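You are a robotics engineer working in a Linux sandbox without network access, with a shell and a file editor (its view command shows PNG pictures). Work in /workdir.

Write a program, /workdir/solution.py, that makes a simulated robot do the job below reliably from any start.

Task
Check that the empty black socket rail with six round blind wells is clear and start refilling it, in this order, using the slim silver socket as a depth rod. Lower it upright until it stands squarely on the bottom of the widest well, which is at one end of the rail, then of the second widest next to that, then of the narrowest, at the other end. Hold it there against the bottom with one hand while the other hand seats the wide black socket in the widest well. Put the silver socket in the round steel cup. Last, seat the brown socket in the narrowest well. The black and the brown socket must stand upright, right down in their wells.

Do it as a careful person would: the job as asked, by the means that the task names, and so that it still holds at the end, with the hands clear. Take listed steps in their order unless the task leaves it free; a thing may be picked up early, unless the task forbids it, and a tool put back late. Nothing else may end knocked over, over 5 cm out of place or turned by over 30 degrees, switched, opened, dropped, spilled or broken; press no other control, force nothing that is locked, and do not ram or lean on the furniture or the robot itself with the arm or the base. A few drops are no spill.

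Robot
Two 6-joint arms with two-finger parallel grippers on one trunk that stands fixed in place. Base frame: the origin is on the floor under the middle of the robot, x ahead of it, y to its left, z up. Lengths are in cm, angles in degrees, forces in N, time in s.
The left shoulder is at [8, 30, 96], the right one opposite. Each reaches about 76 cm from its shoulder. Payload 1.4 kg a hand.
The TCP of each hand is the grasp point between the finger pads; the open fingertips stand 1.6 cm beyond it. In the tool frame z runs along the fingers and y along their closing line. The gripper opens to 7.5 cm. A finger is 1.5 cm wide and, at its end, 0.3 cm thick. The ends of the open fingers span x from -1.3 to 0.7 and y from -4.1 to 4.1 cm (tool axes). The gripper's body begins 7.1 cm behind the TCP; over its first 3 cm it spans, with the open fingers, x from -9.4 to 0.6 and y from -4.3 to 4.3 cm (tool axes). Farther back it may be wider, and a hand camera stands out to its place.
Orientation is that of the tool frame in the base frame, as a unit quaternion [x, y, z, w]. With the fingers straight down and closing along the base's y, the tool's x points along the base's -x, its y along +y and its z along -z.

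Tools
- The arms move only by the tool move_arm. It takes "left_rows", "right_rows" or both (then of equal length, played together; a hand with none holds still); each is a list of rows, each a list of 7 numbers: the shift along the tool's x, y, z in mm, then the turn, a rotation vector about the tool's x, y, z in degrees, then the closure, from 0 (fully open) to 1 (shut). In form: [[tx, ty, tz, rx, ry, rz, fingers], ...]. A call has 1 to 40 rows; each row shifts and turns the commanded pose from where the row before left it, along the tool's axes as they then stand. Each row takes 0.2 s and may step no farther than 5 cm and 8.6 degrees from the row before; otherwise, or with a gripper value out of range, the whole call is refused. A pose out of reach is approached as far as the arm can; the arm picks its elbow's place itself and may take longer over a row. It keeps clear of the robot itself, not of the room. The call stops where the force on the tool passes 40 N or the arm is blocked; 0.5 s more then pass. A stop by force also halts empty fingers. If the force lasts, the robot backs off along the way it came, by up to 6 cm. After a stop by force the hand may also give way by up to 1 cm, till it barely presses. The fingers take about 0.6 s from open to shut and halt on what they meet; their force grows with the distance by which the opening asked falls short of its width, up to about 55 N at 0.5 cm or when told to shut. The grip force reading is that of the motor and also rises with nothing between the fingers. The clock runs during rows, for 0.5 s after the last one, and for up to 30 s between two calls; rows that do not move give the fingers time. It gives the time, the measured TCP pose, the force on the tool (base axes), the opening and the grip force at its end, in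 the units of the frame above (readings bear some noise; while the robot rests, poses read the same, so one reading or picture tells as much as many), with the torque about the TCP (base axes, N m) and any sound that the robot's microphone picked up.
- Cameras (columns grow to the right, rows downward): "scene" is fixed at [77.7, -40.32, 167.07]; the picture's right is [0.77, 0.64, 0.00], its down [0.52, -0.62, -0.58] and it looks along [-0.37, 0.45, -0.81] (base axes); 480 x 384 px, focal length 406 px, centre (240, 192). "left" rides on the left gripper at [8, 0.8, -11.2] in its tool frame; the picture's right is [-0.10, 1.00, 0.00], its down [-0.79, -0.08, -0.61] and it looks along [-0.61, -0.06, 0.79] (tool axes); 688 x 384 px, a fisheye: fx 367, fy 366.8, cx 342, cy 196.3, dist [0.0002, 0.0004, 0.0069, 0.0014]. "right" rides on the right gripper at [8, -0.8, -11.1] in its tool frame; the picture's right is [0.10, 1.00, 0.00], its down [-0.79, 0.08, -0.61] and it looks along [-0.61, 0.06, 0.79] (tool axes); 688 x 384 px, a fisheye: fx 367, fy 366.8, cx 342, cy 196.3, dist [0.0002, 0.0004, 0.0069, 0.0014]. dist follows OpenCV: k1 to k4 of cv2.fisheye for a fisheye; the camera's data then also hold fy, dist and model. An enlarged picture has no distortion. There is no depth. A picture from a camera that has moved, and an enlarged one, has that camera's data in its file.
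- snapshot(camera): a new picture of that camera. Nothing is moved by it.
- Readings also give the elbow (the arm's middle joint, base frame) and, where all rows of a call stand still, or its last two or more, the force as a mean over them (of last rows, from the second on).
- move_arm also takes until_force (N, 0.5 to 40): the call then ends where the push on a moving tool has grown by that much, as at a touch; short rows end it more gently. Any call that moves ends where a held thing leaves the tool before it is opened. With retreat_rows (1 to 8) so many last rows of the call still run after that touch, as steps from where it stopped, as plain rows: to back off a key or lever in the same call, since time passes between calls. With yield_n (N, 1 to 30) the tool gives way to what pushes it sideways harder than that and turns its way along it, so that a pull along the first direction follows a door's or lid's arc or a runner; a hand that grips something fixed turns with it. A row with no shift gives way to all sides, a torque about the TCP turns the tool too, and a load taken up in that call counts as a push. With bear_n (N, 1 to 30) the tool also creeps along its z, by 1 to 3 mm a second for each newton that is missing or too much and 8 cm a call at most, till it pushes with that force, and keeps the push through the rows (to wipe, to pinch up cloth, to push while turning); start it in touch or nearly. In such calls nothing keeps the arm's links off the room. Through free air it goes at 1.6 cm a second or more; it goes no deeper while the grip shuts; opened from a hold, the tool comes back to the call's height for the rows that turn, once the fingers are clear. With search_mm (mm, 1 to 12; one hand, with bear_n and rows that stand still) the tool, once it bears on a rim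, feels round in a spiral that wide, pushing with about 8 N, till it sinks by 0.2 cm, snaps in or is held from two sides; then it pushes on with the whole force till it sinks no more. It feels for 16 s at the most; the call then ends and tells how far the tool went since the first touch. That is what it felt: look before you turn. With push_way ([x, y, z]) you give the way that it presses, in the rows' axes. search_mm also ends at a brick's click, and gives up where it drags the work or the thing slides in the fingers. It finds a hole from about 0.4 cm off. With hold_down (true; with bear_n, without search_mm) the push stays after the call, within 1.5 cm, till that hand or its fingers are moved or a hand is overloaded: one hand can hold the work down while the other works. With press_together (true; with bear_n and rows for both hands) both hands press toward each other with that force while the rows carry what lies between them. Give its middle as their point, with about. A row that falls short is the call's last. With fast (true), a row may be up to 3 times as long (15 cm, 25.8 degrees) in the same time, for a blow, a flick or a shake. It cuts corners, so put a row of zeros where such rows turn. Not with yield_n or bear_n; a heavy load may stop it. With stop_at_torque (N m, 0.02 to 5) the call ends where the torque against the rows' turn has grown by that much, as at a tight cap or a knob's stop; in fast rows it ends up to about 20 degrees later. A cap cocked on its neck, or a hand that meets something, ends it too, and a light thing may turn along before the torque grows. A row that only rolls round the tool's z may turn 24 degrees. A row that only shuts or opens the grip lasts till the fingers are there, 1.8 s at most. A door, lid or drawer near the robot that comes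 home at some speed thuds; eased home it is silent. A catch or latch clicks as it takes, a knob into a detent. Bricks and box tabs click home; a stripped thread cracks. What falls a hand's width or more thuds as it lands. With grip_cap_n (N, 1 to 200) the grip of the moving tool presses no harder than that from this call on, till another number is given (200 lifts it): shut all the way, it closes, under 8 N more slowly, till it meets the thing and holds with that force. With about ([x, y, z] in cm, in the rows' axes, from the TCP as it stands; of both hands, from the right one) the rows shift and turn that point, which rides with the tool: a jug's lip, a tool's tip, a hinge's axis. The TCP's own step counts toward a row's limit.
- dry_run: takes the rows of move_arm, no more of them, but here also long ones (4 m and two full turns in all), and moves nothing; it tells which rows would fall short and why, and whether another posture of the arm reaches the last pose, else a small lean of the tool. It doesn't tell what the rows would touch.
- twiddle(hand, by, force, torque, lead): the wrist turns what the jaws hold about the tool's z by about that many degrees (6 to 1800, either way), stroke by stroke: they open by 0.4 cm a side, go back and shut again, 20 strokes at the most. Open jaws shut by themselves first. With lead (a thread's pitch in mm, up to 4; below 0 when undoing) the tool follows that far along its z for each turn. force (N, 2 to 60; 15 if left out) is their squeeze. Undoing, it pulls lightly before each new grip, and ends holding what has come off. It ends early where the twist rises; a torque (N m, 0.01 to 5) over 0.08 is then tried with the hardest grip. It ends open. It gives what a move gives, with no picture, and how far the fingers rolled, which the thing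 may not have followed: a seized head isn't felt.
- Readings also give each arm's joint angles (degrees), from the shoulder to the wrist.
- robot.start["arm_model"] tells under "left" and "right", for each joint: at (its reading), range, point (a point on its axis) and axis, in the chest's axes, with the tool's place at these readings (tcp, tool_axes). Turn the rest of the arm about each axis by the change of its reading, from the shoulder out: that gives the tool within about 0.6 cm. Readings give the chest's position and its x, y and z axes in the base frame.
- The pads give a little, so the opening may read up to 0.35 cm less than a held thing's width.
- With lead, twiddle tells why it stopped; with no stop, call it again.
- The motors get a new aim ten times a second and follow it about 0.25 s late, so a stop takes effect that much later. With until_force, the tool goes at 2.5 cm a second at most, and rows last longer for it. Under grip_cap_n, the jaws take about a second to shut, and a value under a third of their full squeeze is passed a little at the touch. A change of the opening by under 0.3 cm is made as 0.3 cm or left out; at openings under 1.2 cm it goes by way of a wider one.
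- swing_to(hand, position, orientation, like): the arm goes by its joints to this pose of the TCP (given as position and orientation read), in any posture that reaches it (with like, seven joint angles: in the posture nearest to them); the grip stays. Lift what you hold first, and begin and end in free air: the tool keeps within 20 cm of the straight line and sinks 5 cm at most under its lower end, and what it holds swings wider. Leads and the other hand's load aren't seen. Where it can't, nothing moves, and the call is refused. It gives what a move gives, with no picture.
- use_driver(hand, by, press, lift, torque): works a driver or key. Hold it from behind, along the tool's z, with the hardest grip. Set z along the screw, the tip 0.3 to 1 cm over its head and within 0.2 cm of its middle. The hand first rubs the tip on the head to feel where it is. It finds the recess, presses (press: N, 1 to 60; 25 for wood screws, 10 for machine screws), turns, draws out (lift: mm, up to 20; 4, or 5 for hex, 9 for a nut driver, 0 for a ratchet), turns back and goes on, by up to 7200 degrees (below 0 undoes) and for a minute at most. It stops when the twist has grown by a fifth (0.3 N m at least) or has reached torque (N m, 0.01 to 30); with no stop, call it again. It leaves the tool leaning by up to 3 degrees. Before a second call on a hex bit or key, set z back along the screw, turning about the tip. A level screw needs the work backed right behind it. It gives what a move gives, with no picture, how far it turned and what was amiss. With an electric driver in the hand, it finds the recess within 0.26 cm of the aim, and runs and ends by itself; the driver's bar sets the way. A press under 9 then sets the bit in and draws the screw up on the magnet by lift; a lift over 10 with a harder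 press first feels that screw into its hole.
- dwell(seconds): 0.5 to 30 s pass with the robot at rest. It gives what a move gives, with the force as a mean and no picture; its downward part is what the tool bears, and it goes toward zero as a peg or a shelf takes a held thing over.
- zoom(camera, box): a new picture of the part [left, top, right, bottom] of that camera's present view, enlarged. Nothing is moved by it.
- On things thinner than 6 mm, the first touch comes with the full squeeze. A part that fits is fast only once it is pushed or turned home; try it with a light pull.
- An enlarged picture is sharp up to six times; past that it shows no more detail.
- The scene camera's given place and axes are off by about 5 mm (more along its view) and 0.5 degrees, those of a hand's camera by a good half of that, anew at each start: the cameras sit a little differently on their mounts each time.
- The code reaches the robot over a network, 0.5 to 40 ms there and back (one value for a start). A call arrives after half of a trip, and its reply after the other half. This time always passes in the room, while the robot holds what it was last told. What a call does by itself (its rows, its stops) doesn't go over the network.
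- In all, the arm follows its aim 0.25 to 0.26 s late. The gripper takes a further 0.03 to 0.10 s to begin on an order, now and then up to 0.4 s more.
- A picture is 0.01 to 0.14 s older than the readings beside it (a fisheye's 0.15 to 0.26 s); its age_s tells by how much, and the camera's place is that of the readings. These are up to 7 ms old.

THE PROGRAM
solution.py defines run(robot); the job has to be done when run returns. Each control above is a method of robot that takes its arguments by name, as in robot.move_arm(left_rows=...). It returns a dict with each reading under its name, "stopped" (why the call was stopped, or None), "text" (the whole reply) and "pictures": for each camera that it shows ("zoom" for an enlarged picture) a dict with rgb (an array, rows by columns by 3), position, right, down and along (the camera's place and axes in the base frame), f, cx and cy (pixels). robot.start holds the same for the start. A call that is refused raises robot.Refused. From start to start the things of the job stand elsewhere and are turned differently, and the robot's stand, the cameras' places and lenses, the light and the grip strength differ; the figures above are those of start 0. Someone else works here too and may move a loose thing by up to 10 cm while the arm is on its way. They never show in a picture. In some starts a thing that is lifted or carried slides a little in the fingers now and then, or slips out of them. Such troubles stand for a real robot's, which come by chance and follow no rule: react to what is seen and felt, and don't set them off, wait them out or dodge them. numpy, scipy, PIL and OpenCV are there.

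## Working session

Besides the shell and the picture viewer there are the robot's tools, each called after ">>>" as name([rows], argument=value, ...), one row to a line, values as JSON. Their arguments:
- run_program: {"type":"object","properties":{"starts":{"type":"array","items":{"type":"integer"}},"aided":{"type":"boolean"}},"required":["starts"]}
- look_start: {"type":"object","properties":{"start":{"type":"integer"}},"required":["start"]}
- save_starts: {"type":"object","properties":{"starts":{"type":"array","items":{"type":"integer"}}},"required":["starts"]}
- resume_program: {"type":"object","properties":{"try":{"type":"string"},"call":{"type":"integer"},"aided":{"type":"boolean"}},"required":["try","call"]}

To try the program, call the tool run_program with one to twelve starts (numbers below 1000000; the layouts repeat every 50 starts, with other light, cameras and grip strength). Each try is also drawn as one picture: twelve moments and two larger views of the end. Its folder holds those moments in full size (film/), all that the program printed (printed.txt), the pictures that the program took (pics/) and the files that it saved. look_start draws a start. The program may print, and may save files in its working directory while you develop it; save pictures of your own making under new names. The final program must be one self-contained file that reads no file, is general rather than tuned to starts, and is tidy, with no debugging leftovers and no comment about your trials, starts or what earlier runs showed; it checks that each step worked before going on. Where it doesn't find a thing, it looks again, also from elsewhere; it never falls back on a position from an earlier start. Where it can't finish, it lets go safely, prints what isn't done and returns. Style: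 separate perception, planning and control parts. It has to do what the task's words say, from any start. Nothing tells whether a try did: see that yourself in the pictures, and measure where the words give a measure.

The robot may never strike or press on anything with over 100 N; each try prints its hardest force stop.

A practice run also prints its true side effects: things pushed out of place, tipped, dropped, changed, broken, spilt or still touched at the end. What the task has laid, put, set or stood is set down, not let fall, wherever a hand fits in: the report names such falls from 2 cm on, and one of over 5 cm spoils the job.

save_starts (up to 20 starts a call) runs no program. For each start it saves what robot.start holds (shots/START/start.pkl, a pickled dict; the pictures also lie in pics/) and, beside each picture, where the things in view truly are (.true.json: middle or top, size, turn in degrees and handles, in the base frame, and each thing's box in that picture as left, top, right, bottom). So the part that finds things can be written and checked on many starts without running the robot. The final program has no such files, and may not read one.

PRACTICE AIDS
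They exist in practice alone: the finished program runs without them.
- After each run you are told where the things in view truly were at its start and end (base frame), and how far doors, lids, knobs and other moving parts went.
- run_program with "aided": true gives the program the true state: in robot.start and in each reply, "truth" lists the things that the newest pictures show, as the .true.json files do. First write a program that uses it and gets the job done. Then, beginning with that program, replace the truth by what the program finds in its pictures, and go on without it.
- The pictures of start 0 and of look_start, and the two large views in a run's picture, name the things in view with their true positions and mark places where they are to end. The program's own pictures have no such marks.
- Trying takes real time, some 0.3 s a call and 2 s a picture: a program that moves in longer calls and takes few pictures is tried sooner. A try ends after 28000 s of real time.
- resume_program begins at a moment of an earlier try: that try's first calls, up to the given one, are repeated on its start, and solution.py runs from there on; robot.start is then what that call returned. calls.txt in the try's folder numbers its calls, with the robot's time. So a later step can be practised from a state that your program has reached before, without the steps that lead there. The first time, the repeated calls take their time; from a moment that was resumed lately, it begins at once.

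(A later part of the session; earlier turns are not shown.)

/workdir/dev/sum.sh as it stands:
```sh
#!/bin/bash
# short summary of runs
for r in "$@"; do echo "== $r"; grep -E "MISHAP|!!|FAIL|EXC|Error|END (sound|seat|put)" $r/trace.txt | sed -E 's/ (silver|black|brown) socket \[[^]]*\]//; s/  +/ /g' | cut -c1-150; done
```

>>> run_program(starts=[101,104,108,117,119,129,132,125,102,110,111,112], aided=true)

```text
start 101: the program ran to its end; ended at 492 s after 383 calls; force stops 0; side effects: none; picture: runs/024_start101/film.png
truly, at the start (base frame, cm): deep socket middle [43.9, 4.7, 88.5], turned 139.0 degrees; 21 mm well of the 14 to 21 mm rail top [67.0, 1.9, 86.4], turned -120.0 degrees; 19 mm well of the 14 to 21 mm rail top [65.2, -1.2, 86.4], turned -120.0 degrees; 14 mm well of the 14 to 21 mm rail top [58.8, -12.3, 86.4], turned -120.0 degrees; impact socket middle [65.5, 13.5, 87.5], turned -37.0 degrees; steel parts cup middle [78.3, -19.9, 88.5], turned -133.0 degrees; wrench socket middle [50.4, -13.6, 88.0], turned -36.0 degrees; angle iron middle [44.5, -41.3, 87.5], turned -90.0 degrees; box of staples middle [46.5, 31.0, 87.7], turned -80.0 degrees; wire wheel eye shield middle [48.4, 39.5, 107.3], turned to -0.0 degrees (shut 0.0, open 70.0); tape measure middle [58.9, -51.8, 89.5], turned -50.0 degrees; grinder switch middle [51.1, 51.0, 89.6], turned to -0.0 degrees (shut 0.0, open 50.0); wire wheel middle [58.0, 39.5, 98.5], turned to 0.0 degrees (shut 0.0, open 360.0); socket rail middle [63.0, -5.0, 87.1], turned -120.0 degrees; grinding wheel middle [58.0, 62.5, 98.5], turned to 0.0 degrees (shut 0.0, open 360.0)
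truly, at the end (base frame, cm): deep socket middle [76.9, -20.0, 88.8], turned 79.0 degrees; 21 mm well of the 14 to 21 mm rail top [67.1, 1.9, 86.4], turned -120.0 degrees; 19 mm well of the 14 to 21 mm rail top [65.2, -1.2, 86.4], turned -120.0 degrees; 14 mm well of the 14 to 21 mm rail top [58.8, -12.3, 86.4], turned -120.0 degrees; impact socket middle [67.0, 2.0, 87.9], turned -29.0 degrees; steel parts cup middle [78.3, -19.9, 88.5], turned -133.0 degrees; wrench socket middle [58.6, -12.3, 88.4], turned -27.0 degrees; wire wheel eye shield middle [48.4, 39.5, 107.3], turned to -0.0 degrees (shut 0.0, open 70.0); box of staples middle [46.5, 31.0, 87.7], turned -80.0 degrees; angle iron middle [44.5, -41.3, 87.5], turned -90.0 degrees; wire wheel middle [58.0, 39.5, 98.5], turned to 0.0 degrees (shut 0.0, open 360.0); grinder switch middle [51.1, 51.0, 89.6], turned to -0.0 degrees (shut 0.0, open 50.0); tape measure middle [58.9, -51.8, 89.5], turned -50.0 degrees; grinding wheel middle [58.0, 62.5, 98.5], turned to 0.0 degrees (shut 0.0, open 360.0); socket rail middle [63.0, -5.0, 87.1], turned -120.0 degrees
truly, parts that move: wire wheel eye shield turns from 0 (shut) to 70 (open) degrees: -0 at the start, -0 to -0 on the way, -0 at the end; grinder switch turns from 0 (shut) to 50 (open) degrees: -0 at the start, -0 to -0 on the way, -0 at the end; wire wheel turns from 0 (shut) to 360 (open) degrees: 0 at the start, 0 to 0 on the way, 0 at the end; grinding wheel turns from 0 (shut) to 360 (open) degrees: 0 at the start, 0 to 0 on the way, 0 at the end

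start 104: the program ran to its end; ended at 404 s after 332 calls; force stops 0; side effects: none; picture: runs/024_start104/film.png
truly, at the start (base frame, cm): deep socket middle [45.5, 1.1, 88.5], turned 163.0 degrees; 21 mm well of the 14 to 21 mm rail top [67.0, 1.9, 86.4], turned -120.0 degrees; 19 mm well of the 14 to 21 mm rail top [65.2, -1.2, 86.4], turned -120.0 degrees; 14 mm well of the 14 to 21 mm rail top [58.8, -12.3, 86.4], turned -120.0 degrees; impact socket middle [55.2, 10.0, 87.5], turned 151.0 degrees; steel parts cup middle [58.7, -34.2, 88.5], turned 96.0 degrees; wrench socket middle [49.9, -9.6, 88.0], turned -39.0 degrees; angle iron middle [44.5, -41.3, 87.5], turned -90.0 degrees; box of staples middle [46.5, 31.0, 87.7], turned -80.0 degrees; wire wheel eye shield middle [48.4, 39.5, 107.3], turned to -0.0 degrees (shut 0.0, open 70.0); tape measure middle [58.9, -51.8, 89.5], turned -50.0 degrees; grinder switch middle [51.1, 51.0, 89.6], turned to -0.0 degrees (shut 0.0, open 50.0); wire wheel middle [58.0, 39.5, 98.5], turned to 0.0 degrees (shut 0.0, open 360.0); socket rail middle [63.0, -5.0, 87.1], turned -120.0 degrees; grinding wheel middle [58.0, 62.5, 98.5], turned to 0.0 degrees (shut 0.0, open 360.0)
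truly, at the end (base frame, cm): deep socket middle [58.9, -34.4, 88.8], turned 130.0 degrees; 21 mm well of the 14 to 21 mm rail top [66.6, 2.0, 86.4], turned -119.0 degrees; 19 mm well of the 14 to 21 mm rail top [64.8, -1.2, 86.4], turned -119.0 degrees; 14 mm well of the 14 to 21 mm rail top [58.6, -12.5, 86.4], turned -119.0 degrees; impact socket middle [66.6, 2.0, 87.9], turned 148.0 degrees; steel parts cup middle [58.7, -34.2, 88.5], turned 96.0 degrees; wrench socket middle [58.5, -12.5, 88.4], turned -45.0 degrees; wire wheel eye shield middle [48.4, 39.5, 107.3], turned to -0.0 degrees (shut 0.0, open 70.0); box of staples middle [46.5, 31.0, 87.7], turned -80.0 degrees; angle iron middle [44.5, -41.3, 87.5], turned -90.0 degrees; wire wheel middle [58.0, 39.5, 98.5], turned to 0.0 degrees (shut 0.0, open 360.0); grinder switch middle [51.1, 51.0, 89.6], turned to -0.0 degrees (shut 0.0, open 50.0); tape measure middle [58.9, -51.8, 89.5], turned -50.0 degrees; grinding wheel middle [58.0, 62.5, 98.5], turned to 0.0 degrees (shut 0.0, open 360.0); socket rail middle [62.7, -5.1, 87.1], turned -119.0 degrees
truly, parts that move: wire wheel eye shield turns from 0 (shut) to 70 (open) degrees: -0 at the start, -0 to -0 on the way, -0 at the end; grinder switch turns from 0 (shut) to 50 (open) degrees: -0 at the start, -0 to -0 on the way, -0 at the end; wire wheel turns from 0 (shut) to 360 (open) degrees: 0 at the start, 0 to 0 on the way, 0 at the end; grinding wheel turns from 0 (shut) to 360 (open) degrees: 0 at the start, 0 to 0 on the way, 0 at the end

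start 108: the program ran to its end; ended at 415 s after 323 calls; force stops 0; side effects: none; picture: runs/024_start108/film.png
truly, at the start (base frame, cm): deep socket middle [46.2, -1.1, 88.5], turned 115.0 degrees; 21 mm well of the 14 to 21 mm rail top [67.0, 6.9, 86.4], turned -120.0 degrees; 19 mm well of the 14 to 21 mm rail top [65.2, 3.8, 86.4], turned -120.0 degrees; 14 mm well of the 14 to 21 mm rail top [58.8, -7.3, 86.4], turned -120.0 degrees; impact socket middle [55.4, 15.8, 87.5], turned 115.0 degrees; steel parts cup middle [78.0, -21.4, 88.5], turned 70.0 degrees; wrench socket middle [51.9, -27.3, 88.0], turned -74.0 degrees; angle iron middle [44.5, -36.3, 87.5], turned -90.0 degrees; box of staples middle [46.8, 35.9, 87.7], turned -79.0 degrees; wire wheel eye shield middle [48.4, 44.5, 107.3], turned to -0.0 degrees (shut 0.0, open 70.0); wire wheel middle [58.0, 44.5, 98.5], turned to 0.0 degrees (shut 0.0, open 360.0); tape measure middle [58.9, -46.8, 89.5], turned -50.0 degrees; grinder switch middle [51.1, 56.0, 89.6], turned to -0.0 degrees (shut 0.0, open 50.0); socket rail middle [63.0, 0.0, 87.1], turned -120.0 degrees; grinding wheel eye shield middle [48.4, 67.5, 107.3], turned to -0.0 degrees (shut 0.0, open 70.0); grinding wheel middle [58.0, 67.5, 98.5], turned to 0.0 degrees (shut 0.0, open 360.0)
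truly, at the end (base frame, cm): deep socket middle [75.9, -21.6, 88.8], turned 89.0 degrees; 21 mm well of the 14 to 21 mm rail top [66.9, 6.7, 86.4], turned -120.0 degrees; 19 mm well of the 14 to 21 mm rail top [65.1, 3.6, 86.4], turned -120.0 degrees; 14 mm well of the 14 to 21 mm rail top [58.6, -7.5, 86.4], turned -120.0 degrees; impact socket middle [66.9, 6.6, 87.9], turned 110.0 degrees; steel parts cup middle [78.0, -21.4, 88.5], turned 70.0 degrees; wrench socket middle [58.7, -7.4, 88.4], turned -52.0 degrees; wire wheel eye shield middle [48.4, 44.5, 107.3], turned to -0.0 degrees (shut 0.0, open 70.0); angle iron middle [44.5, -36.3, 87.5], turned -90.0 degrees; box of staples middle [46.8, 35.9, 87.7], turned -79.0 degrees; wire wheel middle [58.0, 44.5, 98.5], turned to 0.0 degrees (shut 0.0, open 360.0); grinder switch middle [51.1, 56.0, 89.6], turned to -0.0 degrees (shut 0.0, open 50.0); tape measure middle [58.9, -46.8, 89.5], turned -50.0 degrees; grinding wheel eye shield middle [48.4, 67.5, 107.3], turned to -0.0 degrees (shut 0.0, open 70.0)
truly, parts that move: wire wheel eye shield turns from 0 (shut) to 70 (open) degrees: -0 at the start, -0 to -0 on the way, -0 at the end; wire wheel turns from 0 (shut) to 360 (open) degrees: 0 at the start, 0 to 0 on the way, 0 at the end; grinder switch turns from 0 (shut) to 50 (open) degrees: -0 at the start, -0 to -0 on the way, -0 at the end; grinding wheel eye shield turns from 0 (shut) to 70 (open) degrees: -0 at the start, -0 to -0 on the way, -0 at the end; grinding wheel turns from 0 (shut) to 360 (open) degrees: 0 at the start, 0 to 0 on the way, 0 at the end

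start 117: the program ran to its end; ended at 395 s after 323 calls; force stops 0; side effects: none; picture: runs/024_start117/film.png
truly, at the start (base frame, cm): deep socket middle [47.0, -13.1, 88.5], turned -118.0 degrees; 21 mm well of the 14 to 21 mm rail top [67.0, 1.9, 86.4], turned -120.0 degrees; 19 mm well of the 14 to 21 mm rail top [65.2, -1.2, 86.4], turned -120.0 degrees; 14 mm well of the 14 to 21 mm rail top [58.8, -12.3, 86.4], turned -120.0 degrees; impact socket middle [58.6, 8.3, 87.5], turned -163.0 degrees; steel parts cup middle [67.2, -22.7, 88.5], turned 0.0 degrees; wrench socket middle [50.2, -28.6, 88.0], turned 53.0 degrees; angle iron middle [44.5, -41.3, 87.5], turned -90.0 degrees; box of staples middle [46.5, 31.0, 87.7], turned -80.0 degrees; wire wheel eye shield middle [48.4, 39.5, 107.3], turned to -0.0 degrees (shut 0.0, open 70.0); grinder switch middle [51.1, 51.0, 89.6], turned to -0.0 degrees (shut 0.0, open 50.0); tape measure middle [58.9, -51.8, 89.5], turned -50.0 degrees; wire wheel middle [58.0, 39.5, 98.5], turned to 0.0 degrees (shut 0.0, open 360.0); socket rail middle [63.0, -5.0, 87.1], turned -120.0 degrees; grinding wheel middle [58.0, 62.5, 98.5], turned to 0.0 degrees (shut 0.0, open 360.0)
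truly, at the end (base frame, cm): deep socket middle [67.9, -22.6, 88.8], turned -121.0 degrees; 21 mm well of the 14 to 21 mm rail top [67.1, 1.6, 86.4], turned -121.0 degrees; 19 mm well of the 14 to 21 mm rail top [65.2, -1.5, 86.4], turned -121.0 degrees; 14 mm well of the 14 to 21 mm rail top [58.6, -12.5, 86.4], turned -121.0 degrees; impact socket middle [67.3, 1.6, 87.9], turned 167.0 degrees; steel parts cup middle [67.2, -22.7, 88.5], turned 0.0 degrees; wrench socket middle [58.6, -12.5, 88.4], turned 69.0 degrees; wire wheel eye shield middle [48.4, 39.5, 107.3], turned to -0.0 degrees (shut 0.0, open 70.0); box of staples middle [46.5, 31.0, 87.7], turned -80.0 degrees; angle iron middle [44.5, -41.3, 87.5], turned -90.0 degrees; wire wheel middle [58.0, 39.5, 98.5], turned to 0.0 degrees (shut 0.0, open 360.0); grinder switch middle [51.1, 51.0, 89.6], turned to -0.0 degrees (shut 0.0, open 50.0); tape measure middle [58.9, -51.8, 89.5], turned -50.0 degrees; grinding wheel middle [58.0, 62.5, 98.5], turned to 0.0 degrees (shut 0.0, open 360.0); socket rail middle [63.0, -5.3, 87.1], turned -121.0 degrees
truly, parts that move: wire wheel eye shield turns from 0 (shut) to 70 (open) degrees: -0 at the start, -0 to -0 on the way, -0 at the end; grinder switch turns from 0 (shut) to 50 (open) degrees: -0 at the start, -0 to -0 on the way, -0 at the end; wire wheel turns from 0 (shut) to 360 (open) degrees: 0 at the start, 0 to 0 on the way, 0 at the end; grinding wheel turns from 0 (shut) to 360 (open) degrees: 0 at the start, 0 to 0 on the way, 0 at the end

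start 119: the program ran to its end; ended at 479 s after 389 calls; force stops 0; side effects: none; picture: runs/024_start119/film.png
truly, at the start (base frame, cm): deep socket middle [47.4, 3.4, 88.5], turned 156.0 degrees; 21 mm well of the 14 to 21 mm rail top [67.0, 6.9, 86.4], turned -120.0 degrees; 19 mm well of the 14 to 21 mm rail top [65.2, 3.8, 86.4], turned -120.0 degrees; 14 mm well of the 14 to 21 mm rail top [58.8, -7.3, 86.4], turned -120.0 degrees; impact socket middle [68.2, 16.5, 87.5], turned -162.0 degrees; steel parts cup middle [72.0, -18.5, 88.5], turned -168.0 degrees; wrench socket middle [51.5, -22.8, 88.0], turned 53.0 degrees; angle iron middle [44.5, -36.3, 87.5], turned -90.0 degrees; box of staples middle [46.5, 36.0, 87.7], turned -80.0 degrees; wire wheel eye shield middle [48.4, 44.5, 107.3], turned to -0.0 degrees (shut 0.0, open 70.0); wire wheel middle [58.0, 44.5, 98.5], turned to 0.0 degrees (shut 0.0, open 360.0); tape measure middle [58.9, -46.8, 89.5], turned -50.0 degrees; grinder switch middle [51.1, 56.0, 89.6], turned to -0.0 degrees (shut 0.0, open 50.0); socket rail middle [63.0, 0.0, 87.1], turned -120.0 degrees
truly, at the end (base frame, cm): deep socket middle [72.0, -18.6, 88.8], turned 151.0 degrees; 21 mm well of the 14 to 21 mm rail top [66.8, 6.5, 86.4], turned -121.0 degrees; 19 mm well of the 14 to 21 mm rail top [65.0, 3.3, 86.4], turned -121.0 degrees; 14 mm well of the 14 to 21 mm rail top [58.4, -7.7, 86.4], turned -121.0 degrees; impact socket middle [66.9, 6.4, 87.9], turned -172.0 degrees; steel parts cup middle [72.0, -18.5, 88.5], turned -168.0 degrees; wrench socket middle [58.5, -7.7, 88.4], turned 68.0 degrees; angle iron middle [44.5, -36.3, 87.5], turned -90.0 degrees; box of staples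 middle [46.5, 36.0, 87.7], turned -80.0 degrees; wire wheel eye shield middle [48.4, 44.5, 107.3], turned to -0.0 degrees (shut 0.0, open 70.0); wire wheel middle [58.0, 44.5, 98.5], turned to 0.0 degrees (shut 0.0, open 360.0); grinder switch middle [51.1, 56.0, 89.6], turned to -0.0 degrees (shut 0.0, open 50.0); tape measure middle [58.9, -46.8, 89.5], turned -50.0 degrees
truly, parts that move: wire wheel eye shield turns from 0 (shut) to 70 (open) degrees: -0 at the start, -0 to -0 on the way, -0 at the end; wire wheel turns from 0 (shut) to 360 (open) degrees: 0 at the start, 0 to 0 on the way, 0 at the end; grinder switch turns from 0 (shut) to 50 (open) degrees: -0 at the start, -0 to -0 on the way, -0 at the end

start 129: the program ran to its end; ended at 406 s after 329 calls; force stops 0; side effects: none; picture: runs/024_start129/film.png
truly, at the start (base frame, cm): deep socket middle [50.3, 9.5, 88.5], turned 162.0 degrees; 21 mm well of the 14 to 21 mm rail top [67.0, 6.9, 86.4], turned -120.0 degrees; 19 mm well of the 14 to 21 mm rail top [65.2, 3.8, 86.4], turned -120.0 degrees; 14 mm well of the 14 to 21 mm rail top [58.8, -7.3, 86.4], turned -120.0 degrees; impact socket middle [68.5, 18.2, 87.5], turned 43.0 degrees; steel parts cup middle [81.3, -21.7, 88.5], turned 131.0 degrees; wrench socket middle [48.8, -7.6, 88.0], turned -114.0 degrees; angle iron middle [44.5, -36.3, 87.5], turned -90.0 degrees; box of staples middle [46.5, 36.0, 87.7], turned -80.0 degrees; wire wheel eye shield middle [48.4, 44.5, 107.3], turned to -0.0 degrees (shut 0.0, open 70.0); wire wheel middle [58.0, 44.5, 98.5], turned to 0.0 degrees (shut 0.0, open 360.0); tape measure middle [58.9, -46.8, 89.5], turned -50.0 degrees; grinder switch middle [51.1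, 56.0, 89.6], turned to -0.0 degrees (shut 0.0, open 50.0); socket rail middle [63.0, 0.0, 87.1], turned -120.0 degrees
truly, at the end (base frame, cm): deep socket middle [79.0, -21.7, 88.8], turned 114.0 degrees; 21 mm well of the 14 to 21 mm rail top [66.9, 6.8, 86.4], turned -120.0 degrees; 19 mm well of the 14 to 21 mm rail top [65.1, 3.6, 86.4], turned -120.0 degrees; 14 mm well of the 14 to 21 mm rail top [58.6, -7.5, 86.4], turned -120.0 degrees; impact socket middle [67.0, 6.8, 87.9], turned 35.0 degrees; steel parts cup middle [81.2, -21.5, 88.5], turned 130.0 degrees; wrench socket middle [58.6, -7.5, 88.4], turned -119.0 degrees; wire wheel eye shield middle [48.4, 44.5, 107.3], turned to -0.0 degrees (shut 0.0, open 70.0); angle iron middle [44.5, -36.3, 87.5], turned -90.0 degrees; box of staples middle [46.5, 36.0, 87.7], turned -80.0 degrees; wire wheel middle [58.0, 44.5, 98.5], turned to 0.0 degrees (shut 0.0, open 360.0); grinder switch middle [51.1, 56.0, 89.6], turned to -0.0 degrees (shut 0.0, open 50.0); tape measure middle [58.9, -46.8, 89.5], turned -50.0 degrees
truly, parts that move: wire wheel eye shield turns from 0 (shut) to 70 (open) degrees: -0 at the start, -0 to -0 on the way, -0 at the end; wire wheel turns from 0 (shut) to 360 (open) degrees: 0 at the start, 0 to 0 on the way, 0 at the end; grinder switch turns from 0 (shut) to 50 (open) degrees: -0 at the start, -0 to -0 on the way, -0 at the end

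start 132: the program ran to its end; ended at 418 s after 345 calls; force stops 0; side effects: none; picture: runs/024_start132/film.png
truly, at the start (base frame, cm): deep socket middle [43.0, -6.2, 88.5], turned -122.0 degrees; 21 mm well of the 14 to 21 mm rail top [67.0, 1.9, 86.4], turned -120.0 degrees; 19 mm well of the 14 to 21 mm rail top [65.2, -1.2, 86.4], turned -120.0 degrees; 14 mm well of the 14 to 21 mm rail top [58.8, -12.3, 86.4], turned -120.0 degrees; impact socket middle [52.4, 15.0, 87.5], turned -134.0 degrees; steel parts cup middle [68.5, -27.0, 88.5], turned -24.0 degrees; wrench socket middle [51.6, -23.9, 88.0], turned -132.0 degrees; angle iron middle [44.5, -41.3, 87.5], turned -90.0 degrees; box of staples middle [46.5, 31.0, 87.7], turned -80.0 degrees; wire wheel eye shield middle [48.4, 39.5, 107.3], turned to -0.0 degrees (shut 0.0, open 70.0); tape measure middle [58.9, -51.8, 89.5], turned -50.0 degrees; grinder switch middle [51.1, 51.0, 89.6], turned to -0.0 degrees (shut 0.0, open 50.0); wire wheel middle [58.0, 39.5, 98.5], turned to 0.0 degrees (shut 0.0, open 360.0); socket rail middle [63.0, -5.0, 87.1], turned -120.0 degrees; grinding wheel middle [58.0, 62.5, 98.5], turned to 0.0 degrees (shut 0.0, open 360.0)
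truly, at the end (base frame, cm): deep socket middle [68.6, -27.3, 88.8], turned -144.0 degrees; 21 mm well of the 14 to 21 mm rail top [66.8, 1.8, 86.4], turned -120.0 degrees; 19 mm well of the 14 to 21 mm rail top [65.0, -1.3, 86.4], turned -120.0 degrees; 14 mm well of the 14 to 21 mm rail top [58.6, -12.4, 86.4], turned -120.0 degrees; impact socket middle [66.9, 1.7, 87.9], turned -154.0 degrees; steel parts cup middle [68.5, -27.0, 88.5], turned -24.0 degrees; wrench socket middle [58.4, -12.4, 88.4], turned -122.0 degrees; wire wheel eye shield middle [48.4, 39.5, 107.3], turned to -0.0 degrees (shut 0.0, open 70.0); box of staples middle [46.5, 31.0, 87.7], turned -80.0 degrees; angle iron middle [44.5, -41.3, 87.5], turned -90.0 degrees; wire wheel middle [58.0, 39.5, 98.5], turned to 0.0 degrees (shut 0.0, open 360.0); grinder switch middle [51.1, 51.0, 89.6], turned to -0.0 degrees (shut 0.0, open 50.0); tape measure middle [58.9, -51.8, 89.5], turned -50.0 degrees; grinding wheel middle [58.0, 62.5, 98.5], turned to 0.0 degrees (shut 0.0, open 360.0); socket rail middle [62.9, -5.1, 87.1], turned -120.0 degrees
truly, parts that move: wire wheel eye shield turns from 0 (shut) to 70 (open) degrees: -0 at the start, -0 to -0 on the way, -0 at the end; grinder switch turns from 0 (shut) to 50 (open) degrees: -0 at the start, -0 to -0 on the way, -0 at the end; wire wheel turns from 0 (shut) to 360 (open) degrees: 0 at the start, 0 to 0 on the way, 0 at the end; grinding wheel turns from 0 (shut) to 360 (open) degrees: 0 at the start, 0 to 0 on the way, 0 at the end

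start 125: the program ran to its end; ended at 374 s after 312 calls; force stops 0; side effects: none; picture: runs/024_start125/film.png
truly, at the start (base frame, cm): deep socket middle [40.1, 4.6, 88.5], turned -165.0 degrees; 21 mm well of the 14 to 21 mm rail top [57.0, 11.9, 86.4], turned -120.0 degrees; 19 mm well of the 14 to 21 mm rail top [55.2, 8.8, 86.4], turned -120.0 degrees; 14 mm well of the 14 to 21 mm rail top [48.8, -2.3, 86.4], turned -120.0 degrees; impact socket middle [34.4, 21.3, 87.5], turned 49.0 degrees; steel parts cup middle [59.2, -20.0, 88.5], turned -54.0 degrees; wrench socket middle [45.0, -20.7, 88.0], turned -18.0 degrees; angle iron middle [34.5, -31.3, 87.5], turned -90.0 degrees; box of staples middle [36.5, 41.0, 87.7], turned -80.0 degrees; tape measure middle [48.9, -41.8, 89.5], turned -50.0 degrees; wire wheel middle [48.0, 49.5, 98.5], turned to 0.0 degrees (shut 0.0, open 360.0); socket rail middle [53.0, 5.0, 87.1], turned -120.0 degrees; ratchet strap middle [76.4, -31.9, 89.5], turned -60.0 degrees; bench grinder cord middle [75.1, 41.2, 90.0]; club hammer middle [70.3, -46.9, 87.9], turned 177.0 degrees
truly, at the end (base frame, cm): deep socket middle [59.8, -19.9, 88.8], turned 156.0 degrees; 21 mm well of the 14 to 21 mm rail top [57.1, 12.0, 86.4], turned -120.0 degrees; 19 mm well of the 14 to 21 mm rail top [55.2, 8.8, 86.4], turned -120.0 degrees; 14 mm well of the 14 to 21 mm rail top [48.9, -2.3, 86.4], turned -120.0 degrees; impact socket middle [57.0, 12.0, 87.9], turned 47.0 degrees; steel parts cup middle [59.2, -20.0, 88.5], turned -54.0 degrees; wrench socket middle [48.7, -2.4, 88.4], turned 0.0 degrees; angle iron middle [34.5, -31.3, 87.5], turned -90.0 degrees; box of staples middle [36.5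, 41.0, 87.7], turned -80.0 degrees; tape measure middle [48.9, -41.8, 89.5], turned -50.0 degrees; wire wheel middle [48.0, 49.5, 98.5], turned to 0.0 degrees (shut 0.0, open 360.0); socket rail middle [53.1, 5.0, 87.1], turned -120.0 degrees
truly, parts that move: wire wheel turns from 0 (shut) to 360 (open) degrees: 0 at the start, 0 to 0 on the way, 0 at the end

start 102: the program ran to its end; ended at 461 s after 373 calls; force stops 0; side effects: none; picture: runs/024_start102/film.png
truly, at the start (base frame, cm): deep socket middle [39.6, 3.5, 88.5], turned 10.0 degrees; 21 mm well of the 14 to 21 mm rail top [62.0, 11.9, 86.4], turned -120.0 degrees; 19 mm well of the 14 to 21 mm rail top [60.2, 8.8, 86.4], turned -120.0 degrees; 14 mm well of the 14 to 21 mm rail top [53.8, -2.3, 86.4], turned -120.0 degrees; impact socket middle [55.7, 25.1, 87.5], turned 59.0 degrees; steel parts cup middle [52.9, -28.5, 88.5], turned -79.0 degrees; wrench socket middle [42.4, -2.7, 88.0], turned 6.0 degrees; angle iron middle [39.5, -31.3, 87.5], turned -90.0 degrees; box of staples middle [41.5, 41.0, 87.7], turned -80.0 degrees; wire wheel middle [53.0, 49.5, 98.5], turned to 0.0 degrees (shut 0.0, open 360.0); tape measure middle [53.9, -41.8, 89.5], turned -50.0 degrees; wire wheel eye shield middle [43.4, 49.5, 107.3], turned to -0.0 degrees (shut 0.0, open 70.0); socket rail middle [58.0, 5.0, 87.1], turned -120.0 degrees; grinder switch middle [46.1, 61.0, 89.6], turned to -0.0 degrees (shut 0.0, open 50.0); bench grinder cord middle [80.1, 41.2, 90.0]
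truly, at the end (base frame, cm): deep socket middle [53.3, -28.3, 88.8], turned -31.0 degrees; 21 mm well of the 14 to 21 mm rail top [62.0, 11.9, 86.4], turned -120.0 degrees; 19 mm well of the 14 to 21 mm rail top [60.2, 8.8, 86.4], turned -120.0 degrees; 14 mm well of the 14 to 21 mm rail top [53.8, -2.4, 86.4], turned -120.0 degrees; impact socket middle [61.8, 12.0, 87.9], turned 58.0 degrees; steel parts cup middle [52.9, -28.5, 88.5], turned -79.0 degrees; wrench socket middle [53.8, -2.5, 88.4], turned -1.0 degrees; angle iron middle [39.5, -31.3, 87.5], turned -90.0 degrees; box of staples middle [41.5, 41.0, 87.7], turned -80.0 degrees; wire wheel eye shield middle [43.4, 49.5, 107.3], turned to -0.0 degrees (shut 0.0, open 70.0); tape measure middle [53.9, -41.8, 89.5], turned -50.0 degrees; wire wheel middle [53.0, 49.5, 98.5], turned to 0.0 degrees (shut 0.0, open 360.0); grinder switch middle [46.1, 61.0, 89.6], turned to -0.0 degrees (shut 0.0, open 50.0); socket rail middle [58.0, 5.0, 87.1], turned -120.0 degrees
truly, parts that move: wire wheel turns from 0 (shut) to 360 (open) degrees: 0 at the start, 0 to 0 on the way, 0 at the end; wire wheel eye shield turns from 0 (shut) to 70 (open) degrees: -0 at the start, -0 to -0 on the way, -0 at the end; grinder switch turns from 0 (shut) to 50 (open) degrees: -0 at the start, -0 to -0 on the way, -0 at the end; grinding wheel turns from 0 (shut) to 360 (open) degrees: 0 at the start, 0 to 0 on the way, 0 at the end
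197 Mishap: the left arm stopped: stopped in row 4 (left hand): the held thing left the tool; the commanded pose is now the measured one.

start 110: the program ran to its end; ended at 436 s after 352 calls; force stops 0; side effects: none; picture: runs/024_start110/film.png
truly, at the start (base frame, cm): deep socket middle [48.7, 7.5, 88.5], turned -48.0 degrees; 21 mm well of the 14 to 21 mm rail top [67.0, 11.9, 86.4], turned -120.0 degrees; 19 mm well of the 14 to 21 mm rail top [65.2, 8.8, 86.4], turned -120.0 degrees; 14 mm well of the 14 to 21 mm rail top [58.8, -2.3, 86.4], turned -120.0 degrees; impact socket middle [44.8, 13.7, 87.5], turned -144.0 degrees; steel parts cup middle [64.9, -16.6, 88.5], turned -121.0 degrees; wrench socket middle [44.9, 0.8, 88.0], turned 14.0 degrees; angle iron middle [44.5, -31.3, 87.5], turned -90.0 degrees; box of staples middle [46.5, 41.0, 87.7], turned -80.0 degrees; tape measure middle [58.9, -41.8, 89.5], turned -50.0 degrees; wire wheel eye shield middle [48.4, 49.5, 107.3], turned to -0.0 degrees (shut 0.0, open 70.0); wire wheel middle [58.0, 49.5, 98.5], turned to 0.0 degrees (shut 0.0, open 360.0); grinder switch middle [51.1, 61.0, 89.6], turned to -0.0 degrees (shut 0.0, open 50.0); socket rail middle [63.0, 5.0, 87.1], turned -120.0 degrees
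truly, at the end (base frame, cm): deep socket middle [65.0, -16.7, 88.8], turned -70.0 degrees; 21 mm well of the 14 to 21 mm rail top [67.2, 11.7, 86.4], turned -121.0 degrees; 19 mm well of the 14 to 21 mm rail top [65.3, 8.6, 86.4], turned -121.0 degrees; 14 mm well of the 14 to 21 mm rail top [58.7, -2.4, 86.4], turned -121.0 degrees; impact socket middle [67.3, 11.7, 87.9], turned -137.0 degrees; steel parts cup middle [64.9, -16.6, 88.5], turned -121.0 degrees; wrench socket middle [58.9, -2.4, 88.4], turned 16.0 degrees; angle iron middle [44.5, -31.3, 87.5], turned -90.0 degrees; box of staples middle [46.5, 41.0, 87.7], turned -80.0 degrees; wire wheel eye shield middle [48.4, 49.5, 107.3], turned to -0.0 degrees (shut 0.0, open 70.0); tape measure middle [58.9, -41.8, 89.5], turned -50.0 degrees; wire wheel middle [58.0, 49.5, 98.5], turned to 0.0 degrees (shut 0.0, open 360.0); grinder switch middle [51.1, 61.0, 89.6], turned to -0.0 degrees (shut 0.0, open 50.0)
truly, parts that move: wire wheel eye shield turns from 0 (shut) to 70 (open) degrees: -0 at the start, -0 to -0 on the way, -0 at the end; wire wheel turns from 0 (shut) to 360 (open) degrees: 0 at the start, 0 to 0 on the way, 0 at the end; grinder switch turns from 0 (shut) to 50 (open) degrees: -0 at the start, -0 to -0 on the way, -0 at the end
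280 Mishap: the brown socket is not where it was.

start 111: the program ran to its end; ended at 400 s after 336 calls; force stops 0; side effects: none; picture: runs/024_start111/film.png
truly, at the start (base frame, cm): deep socket middle [51.5, -1.9, 88.5], turned -4.0 degrees; 21 mm well of the 14 to 21 mm rail top [67.0, 6.9, 86.4], turned -120.0 degrees; 19 mm well of the 14 to 21 mm rail top [65.2, 3.8, 86.4], turned -120.0 degrees; 14 mm well of the 14 to 21 mm rail top [58.8, -7.3, 86.4], turned -120.0 degrees; impact socket middle [47.9, 15.8, 87.5], turned -179.0 degrees; steel parts cup middle [71.1, -19.0, 88.5], turned 162.0 degrees; wrench socket middle [50.0, -22.1, 88.0], turned 70.0 degrees; angle iron middle [44.5, -36.3, 87.5], turned -90.0 degrees; box of staples middle [46.5, 36.0, 87.7], turned -80.0 degrees; wire wheel eye shield middle [48.4, 44.5, 107.3], turned to -0.0 degrees (shut 0.0, open 70.0); wire wheel middle [58.0, 44.5, 98.5], turned to 0.0 degrees (shut 0.0, open 360.0); tape measure middle [58.9, -46.8, 89.5], turned -50.0 degrees; grinder switch middle [51.1, 56.0, 89.6], turned to -0.0 degrees (shut 0.0, open 50.0); socket rail middle [63.0, 0.0, 87.1], turned -120.0 degrees; grinding wheel middle [58.0, 67.5, 98.5], turned to 0.0 degrees (shut 0.0, open 360.0)
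truly, at the end (base frame, cm): deep socket middle [71.0, -19.3, 88.8], turned 8.0 degrees; 21 mm well of the 14 to 21 mm rail top [67.1, 6.8, 86.4], turned -120.0 degrees; 19 mm well of the 14 to 21 mm rail top [65.3, 3.7, 86.4], turned -120.0 degrees; 14 mm well of the 14 to 21 mm rail top [58.8, -7.4, 86.4], turned -120.0 degrees; impact socket middle [67.2, 6.8, 87.9], turned 178.0 degrees; steel parts cup middle [71.1, -19.0, 88.5], turned 162.0 degrees; wrench socket middle [58.9, -7.3, 88.4], turned 83.0 degrees; angle iron middle [44.5, -36.3, 87.5], turned -90.0 degrees; box of staples middle [46.5, 36.0, 87.7], turned -80.0 degrees; wire wheel eye shield middle [48.4, 44.5, 107.3], turned to -0.0 degrees (shut 0.0, open 70.0); wire wheel middle [58.0, 44.5, 98.5], turned to 0.0 degrees (shut 0.0, open 360.0); tape measure middle [58.9, -46.8, 89.5], turned -50.0 degrees; grinder switch middle [51.1, 56.0, 89.6], turned to -0.0 degrees (shut 0.0, open 50.0)
truly, parts that move: wire wheel eye shield turns from 0 (shut) to 70 (open) degrees: -0 at the start, -0 to -0 on the way, -0 at the end; wire wheel turns from 0 (shut) to 360 (open) degrees: 0 at the start, 0 to 0 on the way, 0 at the end; grinder switch turns from 0 (shut) to 50 (open) degrees: -0 at the start, -0 to -0 on the way, -0 at the end; grinding wheel turns from 0 (shut) to 360 (open) degrees: 0 at the start, 0 to 0 on the way, 0 at the end

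start 112: the program ran to its end; ended at 376 s after 311 calls; force stops 0; side effects: none; picture: runs/024_start112/film.png
truly, at the start (base frame, cm): deep socket middle [40.6, 5.9, 88.5], turned 15.0 degrees; 21 mm well of the 14 to 21 mm rail top [62.0, 16.9, 86.4], turned -120.0 degrees; 19 mm well of the 14 to 21 mm rail top [60.2, 13.8, 86.4], turned -120.0 degrees; 14 mm well of the 14 to 21 mm rail top [53.8, 2.7, 86.4], turned -120.0 degrees; impact socket middle [40.2, 17.6, 87.5], turned -78.0 degrees; steel parts cup middle [63.3, -23.0, 88.5], turned 92.0 degrees; wrench socket middle [51.2, -18.0, 88.0], turned 108.0 degrees; angle iron middle [39.5, -26.3, 87.5], turned -90.0 degrees; box of staples middle [41.5, 46.0, 87.7], turned -80.0 degrees; tape measure middle [53.9, -36.8, 89.5], turned -50.0 degrees; socket rail middle [58.0, 10.0, 87.1], turned -120.0 degrees; wire wheel middle [53.0, 54.5, 98.5], turned to 0.0 degrees (shut 0.0, open 360.0); bench grinder cord middle [80.1, 46.2, 90.0]
truly, at the end (base frame, cm): deep socket middle [63.5, -22.8, 88.8], turned -23.0 degrees; 21 mm well of the 14 to 21 mm rail top [62.0, 17.0, 86.4], turned -120.0 degrees; 19 mm well of the 14 to 21 mm rail top [60.2, 13.8, 86.4], turned -120.0 degrees; 14 mm well of the 14 to 21 mm rail top [53.8, 2.7, 86.4], turned -120.0 degrees; impact socket middle [61.8, 17.0, 87.9], turned -72.0 degrees; steel parts cup middle [63.3, -23.0, 88.5], turned 92.0 degrees; wrench socket middle [53.9, 2.7, 88.4], turned 128.0 degrees; angle iron middle [39.5, -26.3, 87.5], turned -90.0 degrees; box of staples middle [41.5, 46.0, 87.7], turned -80.0 degrees; tape measure middle [53.9, -36.8, 89.5], turned -50.0 degrees; wire wheel middle [53.0,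 54.5, 98.5], turned to 0.0 degrees (shut 0.0, open 360.0); socket rail middle [58.0, 10.1, 87.1], turned -120.0 degrees
truly, parts that move: wire wheel turns from 0 (shut) to 360 (open) degrees: 0 at the start, 0 to 0 on the way, 0 at the end
```

```bash
cd /workdir; bash dev/sum.sh runs/024_*; cp -r src /tmp/src_024
```

```text
== runs/024_start101
 61 END sound left t=82.0 2 rel [ 8.11 -0.05 0.4 ] silver [ 8.11 -0.05 0.4 ] 2 
 90 END sound left t=112.8 1 rel [4.34 0.08 0.4 ] silver [4.34 0.08 0.4 ] 1 
218 END sound right t=297.4 0 rel [-8.29 -0.05 0.4 ] silver [-8.29 -0.05 0.4 ] 0 
287 END seat left t=374.6 0 rel [8.1 0.17 0.4 ] silver [-8.2 0. 0.4] 0 
316 END put_in_cup right t=414.6 0 rel [ -6.04 -19.54 0.3 ] silver [ -6.04 -19.54 0.3 ] 0 
379 END seat right t=483.2 0 rel [-8.52 0.16 0.4 ] silver [ -6.04 -19.54 0.3 ] 0 
== runs/024_start102
 66 END sound left t=84.8 1 rel [8.1 0.17 0.4 ] silver [8.1 0.17 0.4 ] 1 
 99 END sound left t=118.9 0 rel [ 4.23 -0.33 0.4 ] silver [ 4.23 -0.33 0.4 ] 0 
179 END sound right t=216.0 1 rel [-8.41 -0.24 0.4 ] silver [-8.41 -0.24 0.4 ] 1 
 !! 197 stopped in row 4 (left hand): the held thing left the tool; the commanded pose is now the measured one 
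 197 settle l 2 calls EXC [-0.32 0.05 0.01] 0.2
197 END pick left t=240.8 0 rel [16.16 12.22 0. ] silver [-8.14 -0.31 0.5 ] 1 EXC
MISHAP 197 Mishap: the left arm stopped: stopped in row 4 (left hand): the held thing left the tool; the commanded pose is now the measured one.
290 END seat left t=356.8 0 rel [8.01 0.12 0.4 ] silver [-8.22 -0.36 0.4 ] 1 
318 END put_in_cup right t=396.3 0 rel [-31.33 -12.54 0.3 ] silver [-31.33 -12.54 0.3 ] 0 
370 END seat right t=452.4 0 rel [-8.6 -0.11 0.4 ] silver [-31.19 -12.58 0.3 ] 0 
== runs/024_start104
 73 END sound left t=92.4 0 rel [7.84 0.02 0.4 ] silver [7.84 0.02 0.4 ] 0 
103 END sound left t=124.8 0 rel [ 4.3 -0.06 0.4 ] silver [ 4.3 -0.06 0.4 ] 0 
186 END sound right t=228.8 1 rel [-8.56 0.02 0.4 ] silver [-8.56 0.02 0.4 ] 1 
249 END seat left t=297.9 0 rel [8.1 0.03 0.4 ] silver [-8.63 -0.1 0.4 ] 1 
279 END put_in_cup right t=340.0 0 rel [-27.69 -10.89 0.3 ] silver [-27.69 -10.89 0.3 ] 0 
331 END seat right t=397.6 0 rel [-8.51 0.09 0.4 ] silver [-27.47 -10.88 0.3 ] 0 
== runs/024_start108
 71 END sound left t=91.8 1 rel [ 8.08 -0.19 0.4 ] silver [ 8.08 -0.19 0.4 ] 1 
106 END sound left t=129.2 2 rel [ 4.35 -0.14 0.4 ] silver [ 4.35 -0.14 0.4 ] 2 
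185 END sound right t=250.0 0 rel [-8.41 -0.24 0.4 ] silver [-8.41 -0.24 0.4 ] 0 
235 END seat left t=304.8 0 rel [ 7.89 -0.06 0.4 ] silver [-8.41 -0.24 0.4 ] 0 
258 END put_in_cup right t=338.1 0 rel [-12.03 -21.96 0.3 ] silver [-12.03 -21.96 0.3 ] 0 
322 END seat right t=408.7 0 rel [-8.34 0.04 0.4 ] silver [-12.03 -21.96 0.3 ] 0 
== runs/024_start110
 75 END sound left t=93.1 1 rel [ 8.25 -0.09 0.4 ] silver [ 8.25 -0.09 0.4 ] 1 
109 END sound left t=129.8 1 rel [ 4.32 -0.28 0.4 ] silver [ 4.32 -0.28 0.4 ] 1 
189 END sound right t=228.7 1 rel [-8.27 -0.27 0.4 ] silver [-8.27 -0.27 0.4 ] 1 
245 END seat left t=291.8 0 rel [ 8.08 -0.05 0.4 ] silver [-8.37 -0.25 0.4 ] 1 
272 END put_in_cup right t=328.1 0 rel [-17.54 -12.75 0.3 ] silver [-17.54 -12.75 0.3 ] 0 
 280 sight r brown sc 0.03 sh 0.90 ppc 101 tipz 94.15 d [0. 0. 0.] [0. 0. 0.] err [-0.9 -0.6 -0.03] [ 1.3 -0.3 0.7] FAIL
280 END pick right t=340.4 0 rel [-17.54 -12.75 0.3 ] silver [-17.54 -12.75 0.3 ] 0 EXC
MISHAP 280 Mishap: the brown socket is not where it was.
349 END seat right t=426.8 0 rel [-8.33 -0.11 0.4 ] silver [-17.45 -12.7 0.3 ] 0 
== runs/024_start111
 68 END sound left t=86.3 2 rel [ 7.95 -0.37 0.4 ] silver [ 7.95 -0.37 0.4 ] 2 
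 99 END sound left t=118.4 0 rel [ 4.3 -0.06 0.4 ] silver [ 4.3 -0.06 0.4 ] 0 
176 END sound right t=214.7 0 rel [-8.37 -0.1 0.4 ] silver [-8.37 -0.1 0.4 ] 0 
237 END seat left t=280.7 0 rel [ 8.03 -0.1 0.4 ] silver [-8.37 -0.1 0.4 ] 0 
265 END put_in_cup right t=317.8 0 rel [-12.63 -16.53 0.3 ] silver [-12.63 -16.53 0.3 ] 0 
334 END seat right t=392.9 0 rel [-8.34 0.04 0.4 ] silver [-12.68 -16.44 0.3 ] 0 
== runs/024_start112
 66 END sound left t=82.5 1 rel [ 7.89 -0.06 0.4 ] silver [ 7.89 -0.06 0.4 ] 1 
 97 END sound left t=115.2 0 rel [ 4.32 -0.28 0.4 ] silver [ 4.32 -0.28 0.4 ] 0 
173 END sound right t=209.1 1 rel [-8.24 -0.14 0.4 ] silver [-8.24 -0.14 0.4 ] 1 
225 END seat left t=266.8 0 rel [7.88 0.16 0.4 ] silver [-8.37 -0.1 0.4 ] 0 
254 END put_in_cup right t=306.4 0 rel [-25.74 -21.21 0.3 ] silver [-25.74 -21.21 0.3 ] 0 
309 END seat right t=367.9 0 rel [-8.46 -0.15 0.4 ] silver [-25.74 -21.21 0.3 ] 0 
== runs/024_start117
 68 END sound left t=91.8 1 rel [ 8.13 -0.27 0.4 ] silver [ 8.13 -0.27 0.4 ] 1 
102 END sound left t=127.7 0 rel [ 4.27 -0.19 0.4 ] silver [ 4.27 -0.19 0.4 ] 0 
184 END sound right t=230.3 0 rel [-8.46 -0.15 0.4 ] silver [-8.46 -0.15 0.4 ] 0 
251 END seat left t=304.3 0 rel [ 8.13 -0.13 0.4 ] silver [-8.45 -0.3 0.4 ] 0 
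274 END put_in_cup right t=335.9 0 rel [-12.39 -13.16 0.3 ] silver [-12.39 -13.16 0.3 ] 0 
322 END seat right t=389.4 0 rel [-8.44 0.06 0.4 ] silver [-12.31 -13.11 0.3 ] 0 
== runs/024_start119
113 END sound left t=143.0 1 rel [ 8.18 -0.36 0.4 ] silver [ 8.18 -0.36 0.4 ] 1 
147 END sound left t=179.8 1 rel [ 4.23 -0.33 0.4 ] silver [ 4.23 -0.33 0.4 ] 1 
235 END sound right t=292.0 1 rel [-8.46 -0.15 0.4 ] silver [-8.46 -0.15 0.4 ] 1 
298 END seat left t=362.6 0 rel [ 8.03 -0.1 0.4 ] silver [-8.37 -0.1 0.4 ] 0 
330 END put_in_cup right t=406.2 0 rel [-11.38 -17.08 0.3 ] silver [-11.38 -17.08 0.3 ] 0 
388 END seat right t=472.8 0 rel [-8.42 -0.16 0.4 ] silver [-10.81 -17.35 0.3 ] 0 
== runs/024_start125
 67 END sound left t=85.9 1 rel [ 8.2 -0. 0.4] silver [ 8.2 -0. 0.4] 1 
 95 END sound left t=115.6 1 rel [4.07 0.15 0.4 ] silver [4.07 0.15 0.4 ] 1 
171 END sound right t=208.3 0 rel [-8.41 -0.24 0.4 ] silver [-8.41 -0.24 0.4 ] 0 
233 END seat left t=275.3 0 rel [8.01 0.12 0.4 ] silver [-8.32 -0.19 0.4 ] 0 
260 END put_in_cup right t=312.0 0 rel [-18.21 -18.25 0.3 ] silver [-18.21 -18.25 0.3 ] 0 
311 END seat right t=368.1 0 rel [-8.61 0.11 0.4 ] silver [-18.21 -18.25 0.3 ] 0 
== runs/024_start129
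 70 END sound left t=85.1 0 rel [8.06 0.04 0.4 ] silver [8.06 0.04 0.4 ] 0 
103 END sound left t=119.7 1 rel [ 4.32 -0.28 0.4 ] silver [ 4.32 -0.28 0.4 ] 1 
187 END sound right t=235.8 0 rel [-8.41 -0.24 0.4 ] silver [-8.41 -0.24 0.4 ] 0 
248 END seat left t=302.9 0 rel [ 8.03 -0.1 0.4 ] silver [-8.55 -0.2 0.4 ] 0 
276 END put_in_cup right t=342.9 0 rel [-10.66 -24.74 0.3 ] silver [-10.66 -24.74 0.3 ] 0 
328 END seat right t=399.8 0 rel [-8.56 0.02 0.4 ] silver [-10.66 -24.74 0.3 ] 0 
== runs/024_start132
 61 END sound left t=79.0 1 rel [ 8.16 -0.14 0.4 ] silver [ 8.16 -0.14 0.4 ] 1 
 94 END sound left t=114.8 1 rel [ 4.22 -0.11 0.4 ] silver [ 4.22 -0.11 0.4 ] 1 
182 END sound right t=225.1 0 rel [-8.36 -0.32 0.4 ] silver [-8.36 -0.32 0.4 ] 0 
254 END seat left t=305.5 0 rel [ 7.98 -0.01 0.4 ] silver [-8.36 -0.32 0.4 ] 0 
286 END put_in_cup right t=348.1 0 rel [-16.51 -16. 0.3 ] silver [-16.51 -16. 0.3 ] 0 
344 END seat right t=411.6 0 rel [-8.57 0.25 0.4 ] silver [-16.38 -16.04 0.3 ] 0 
```

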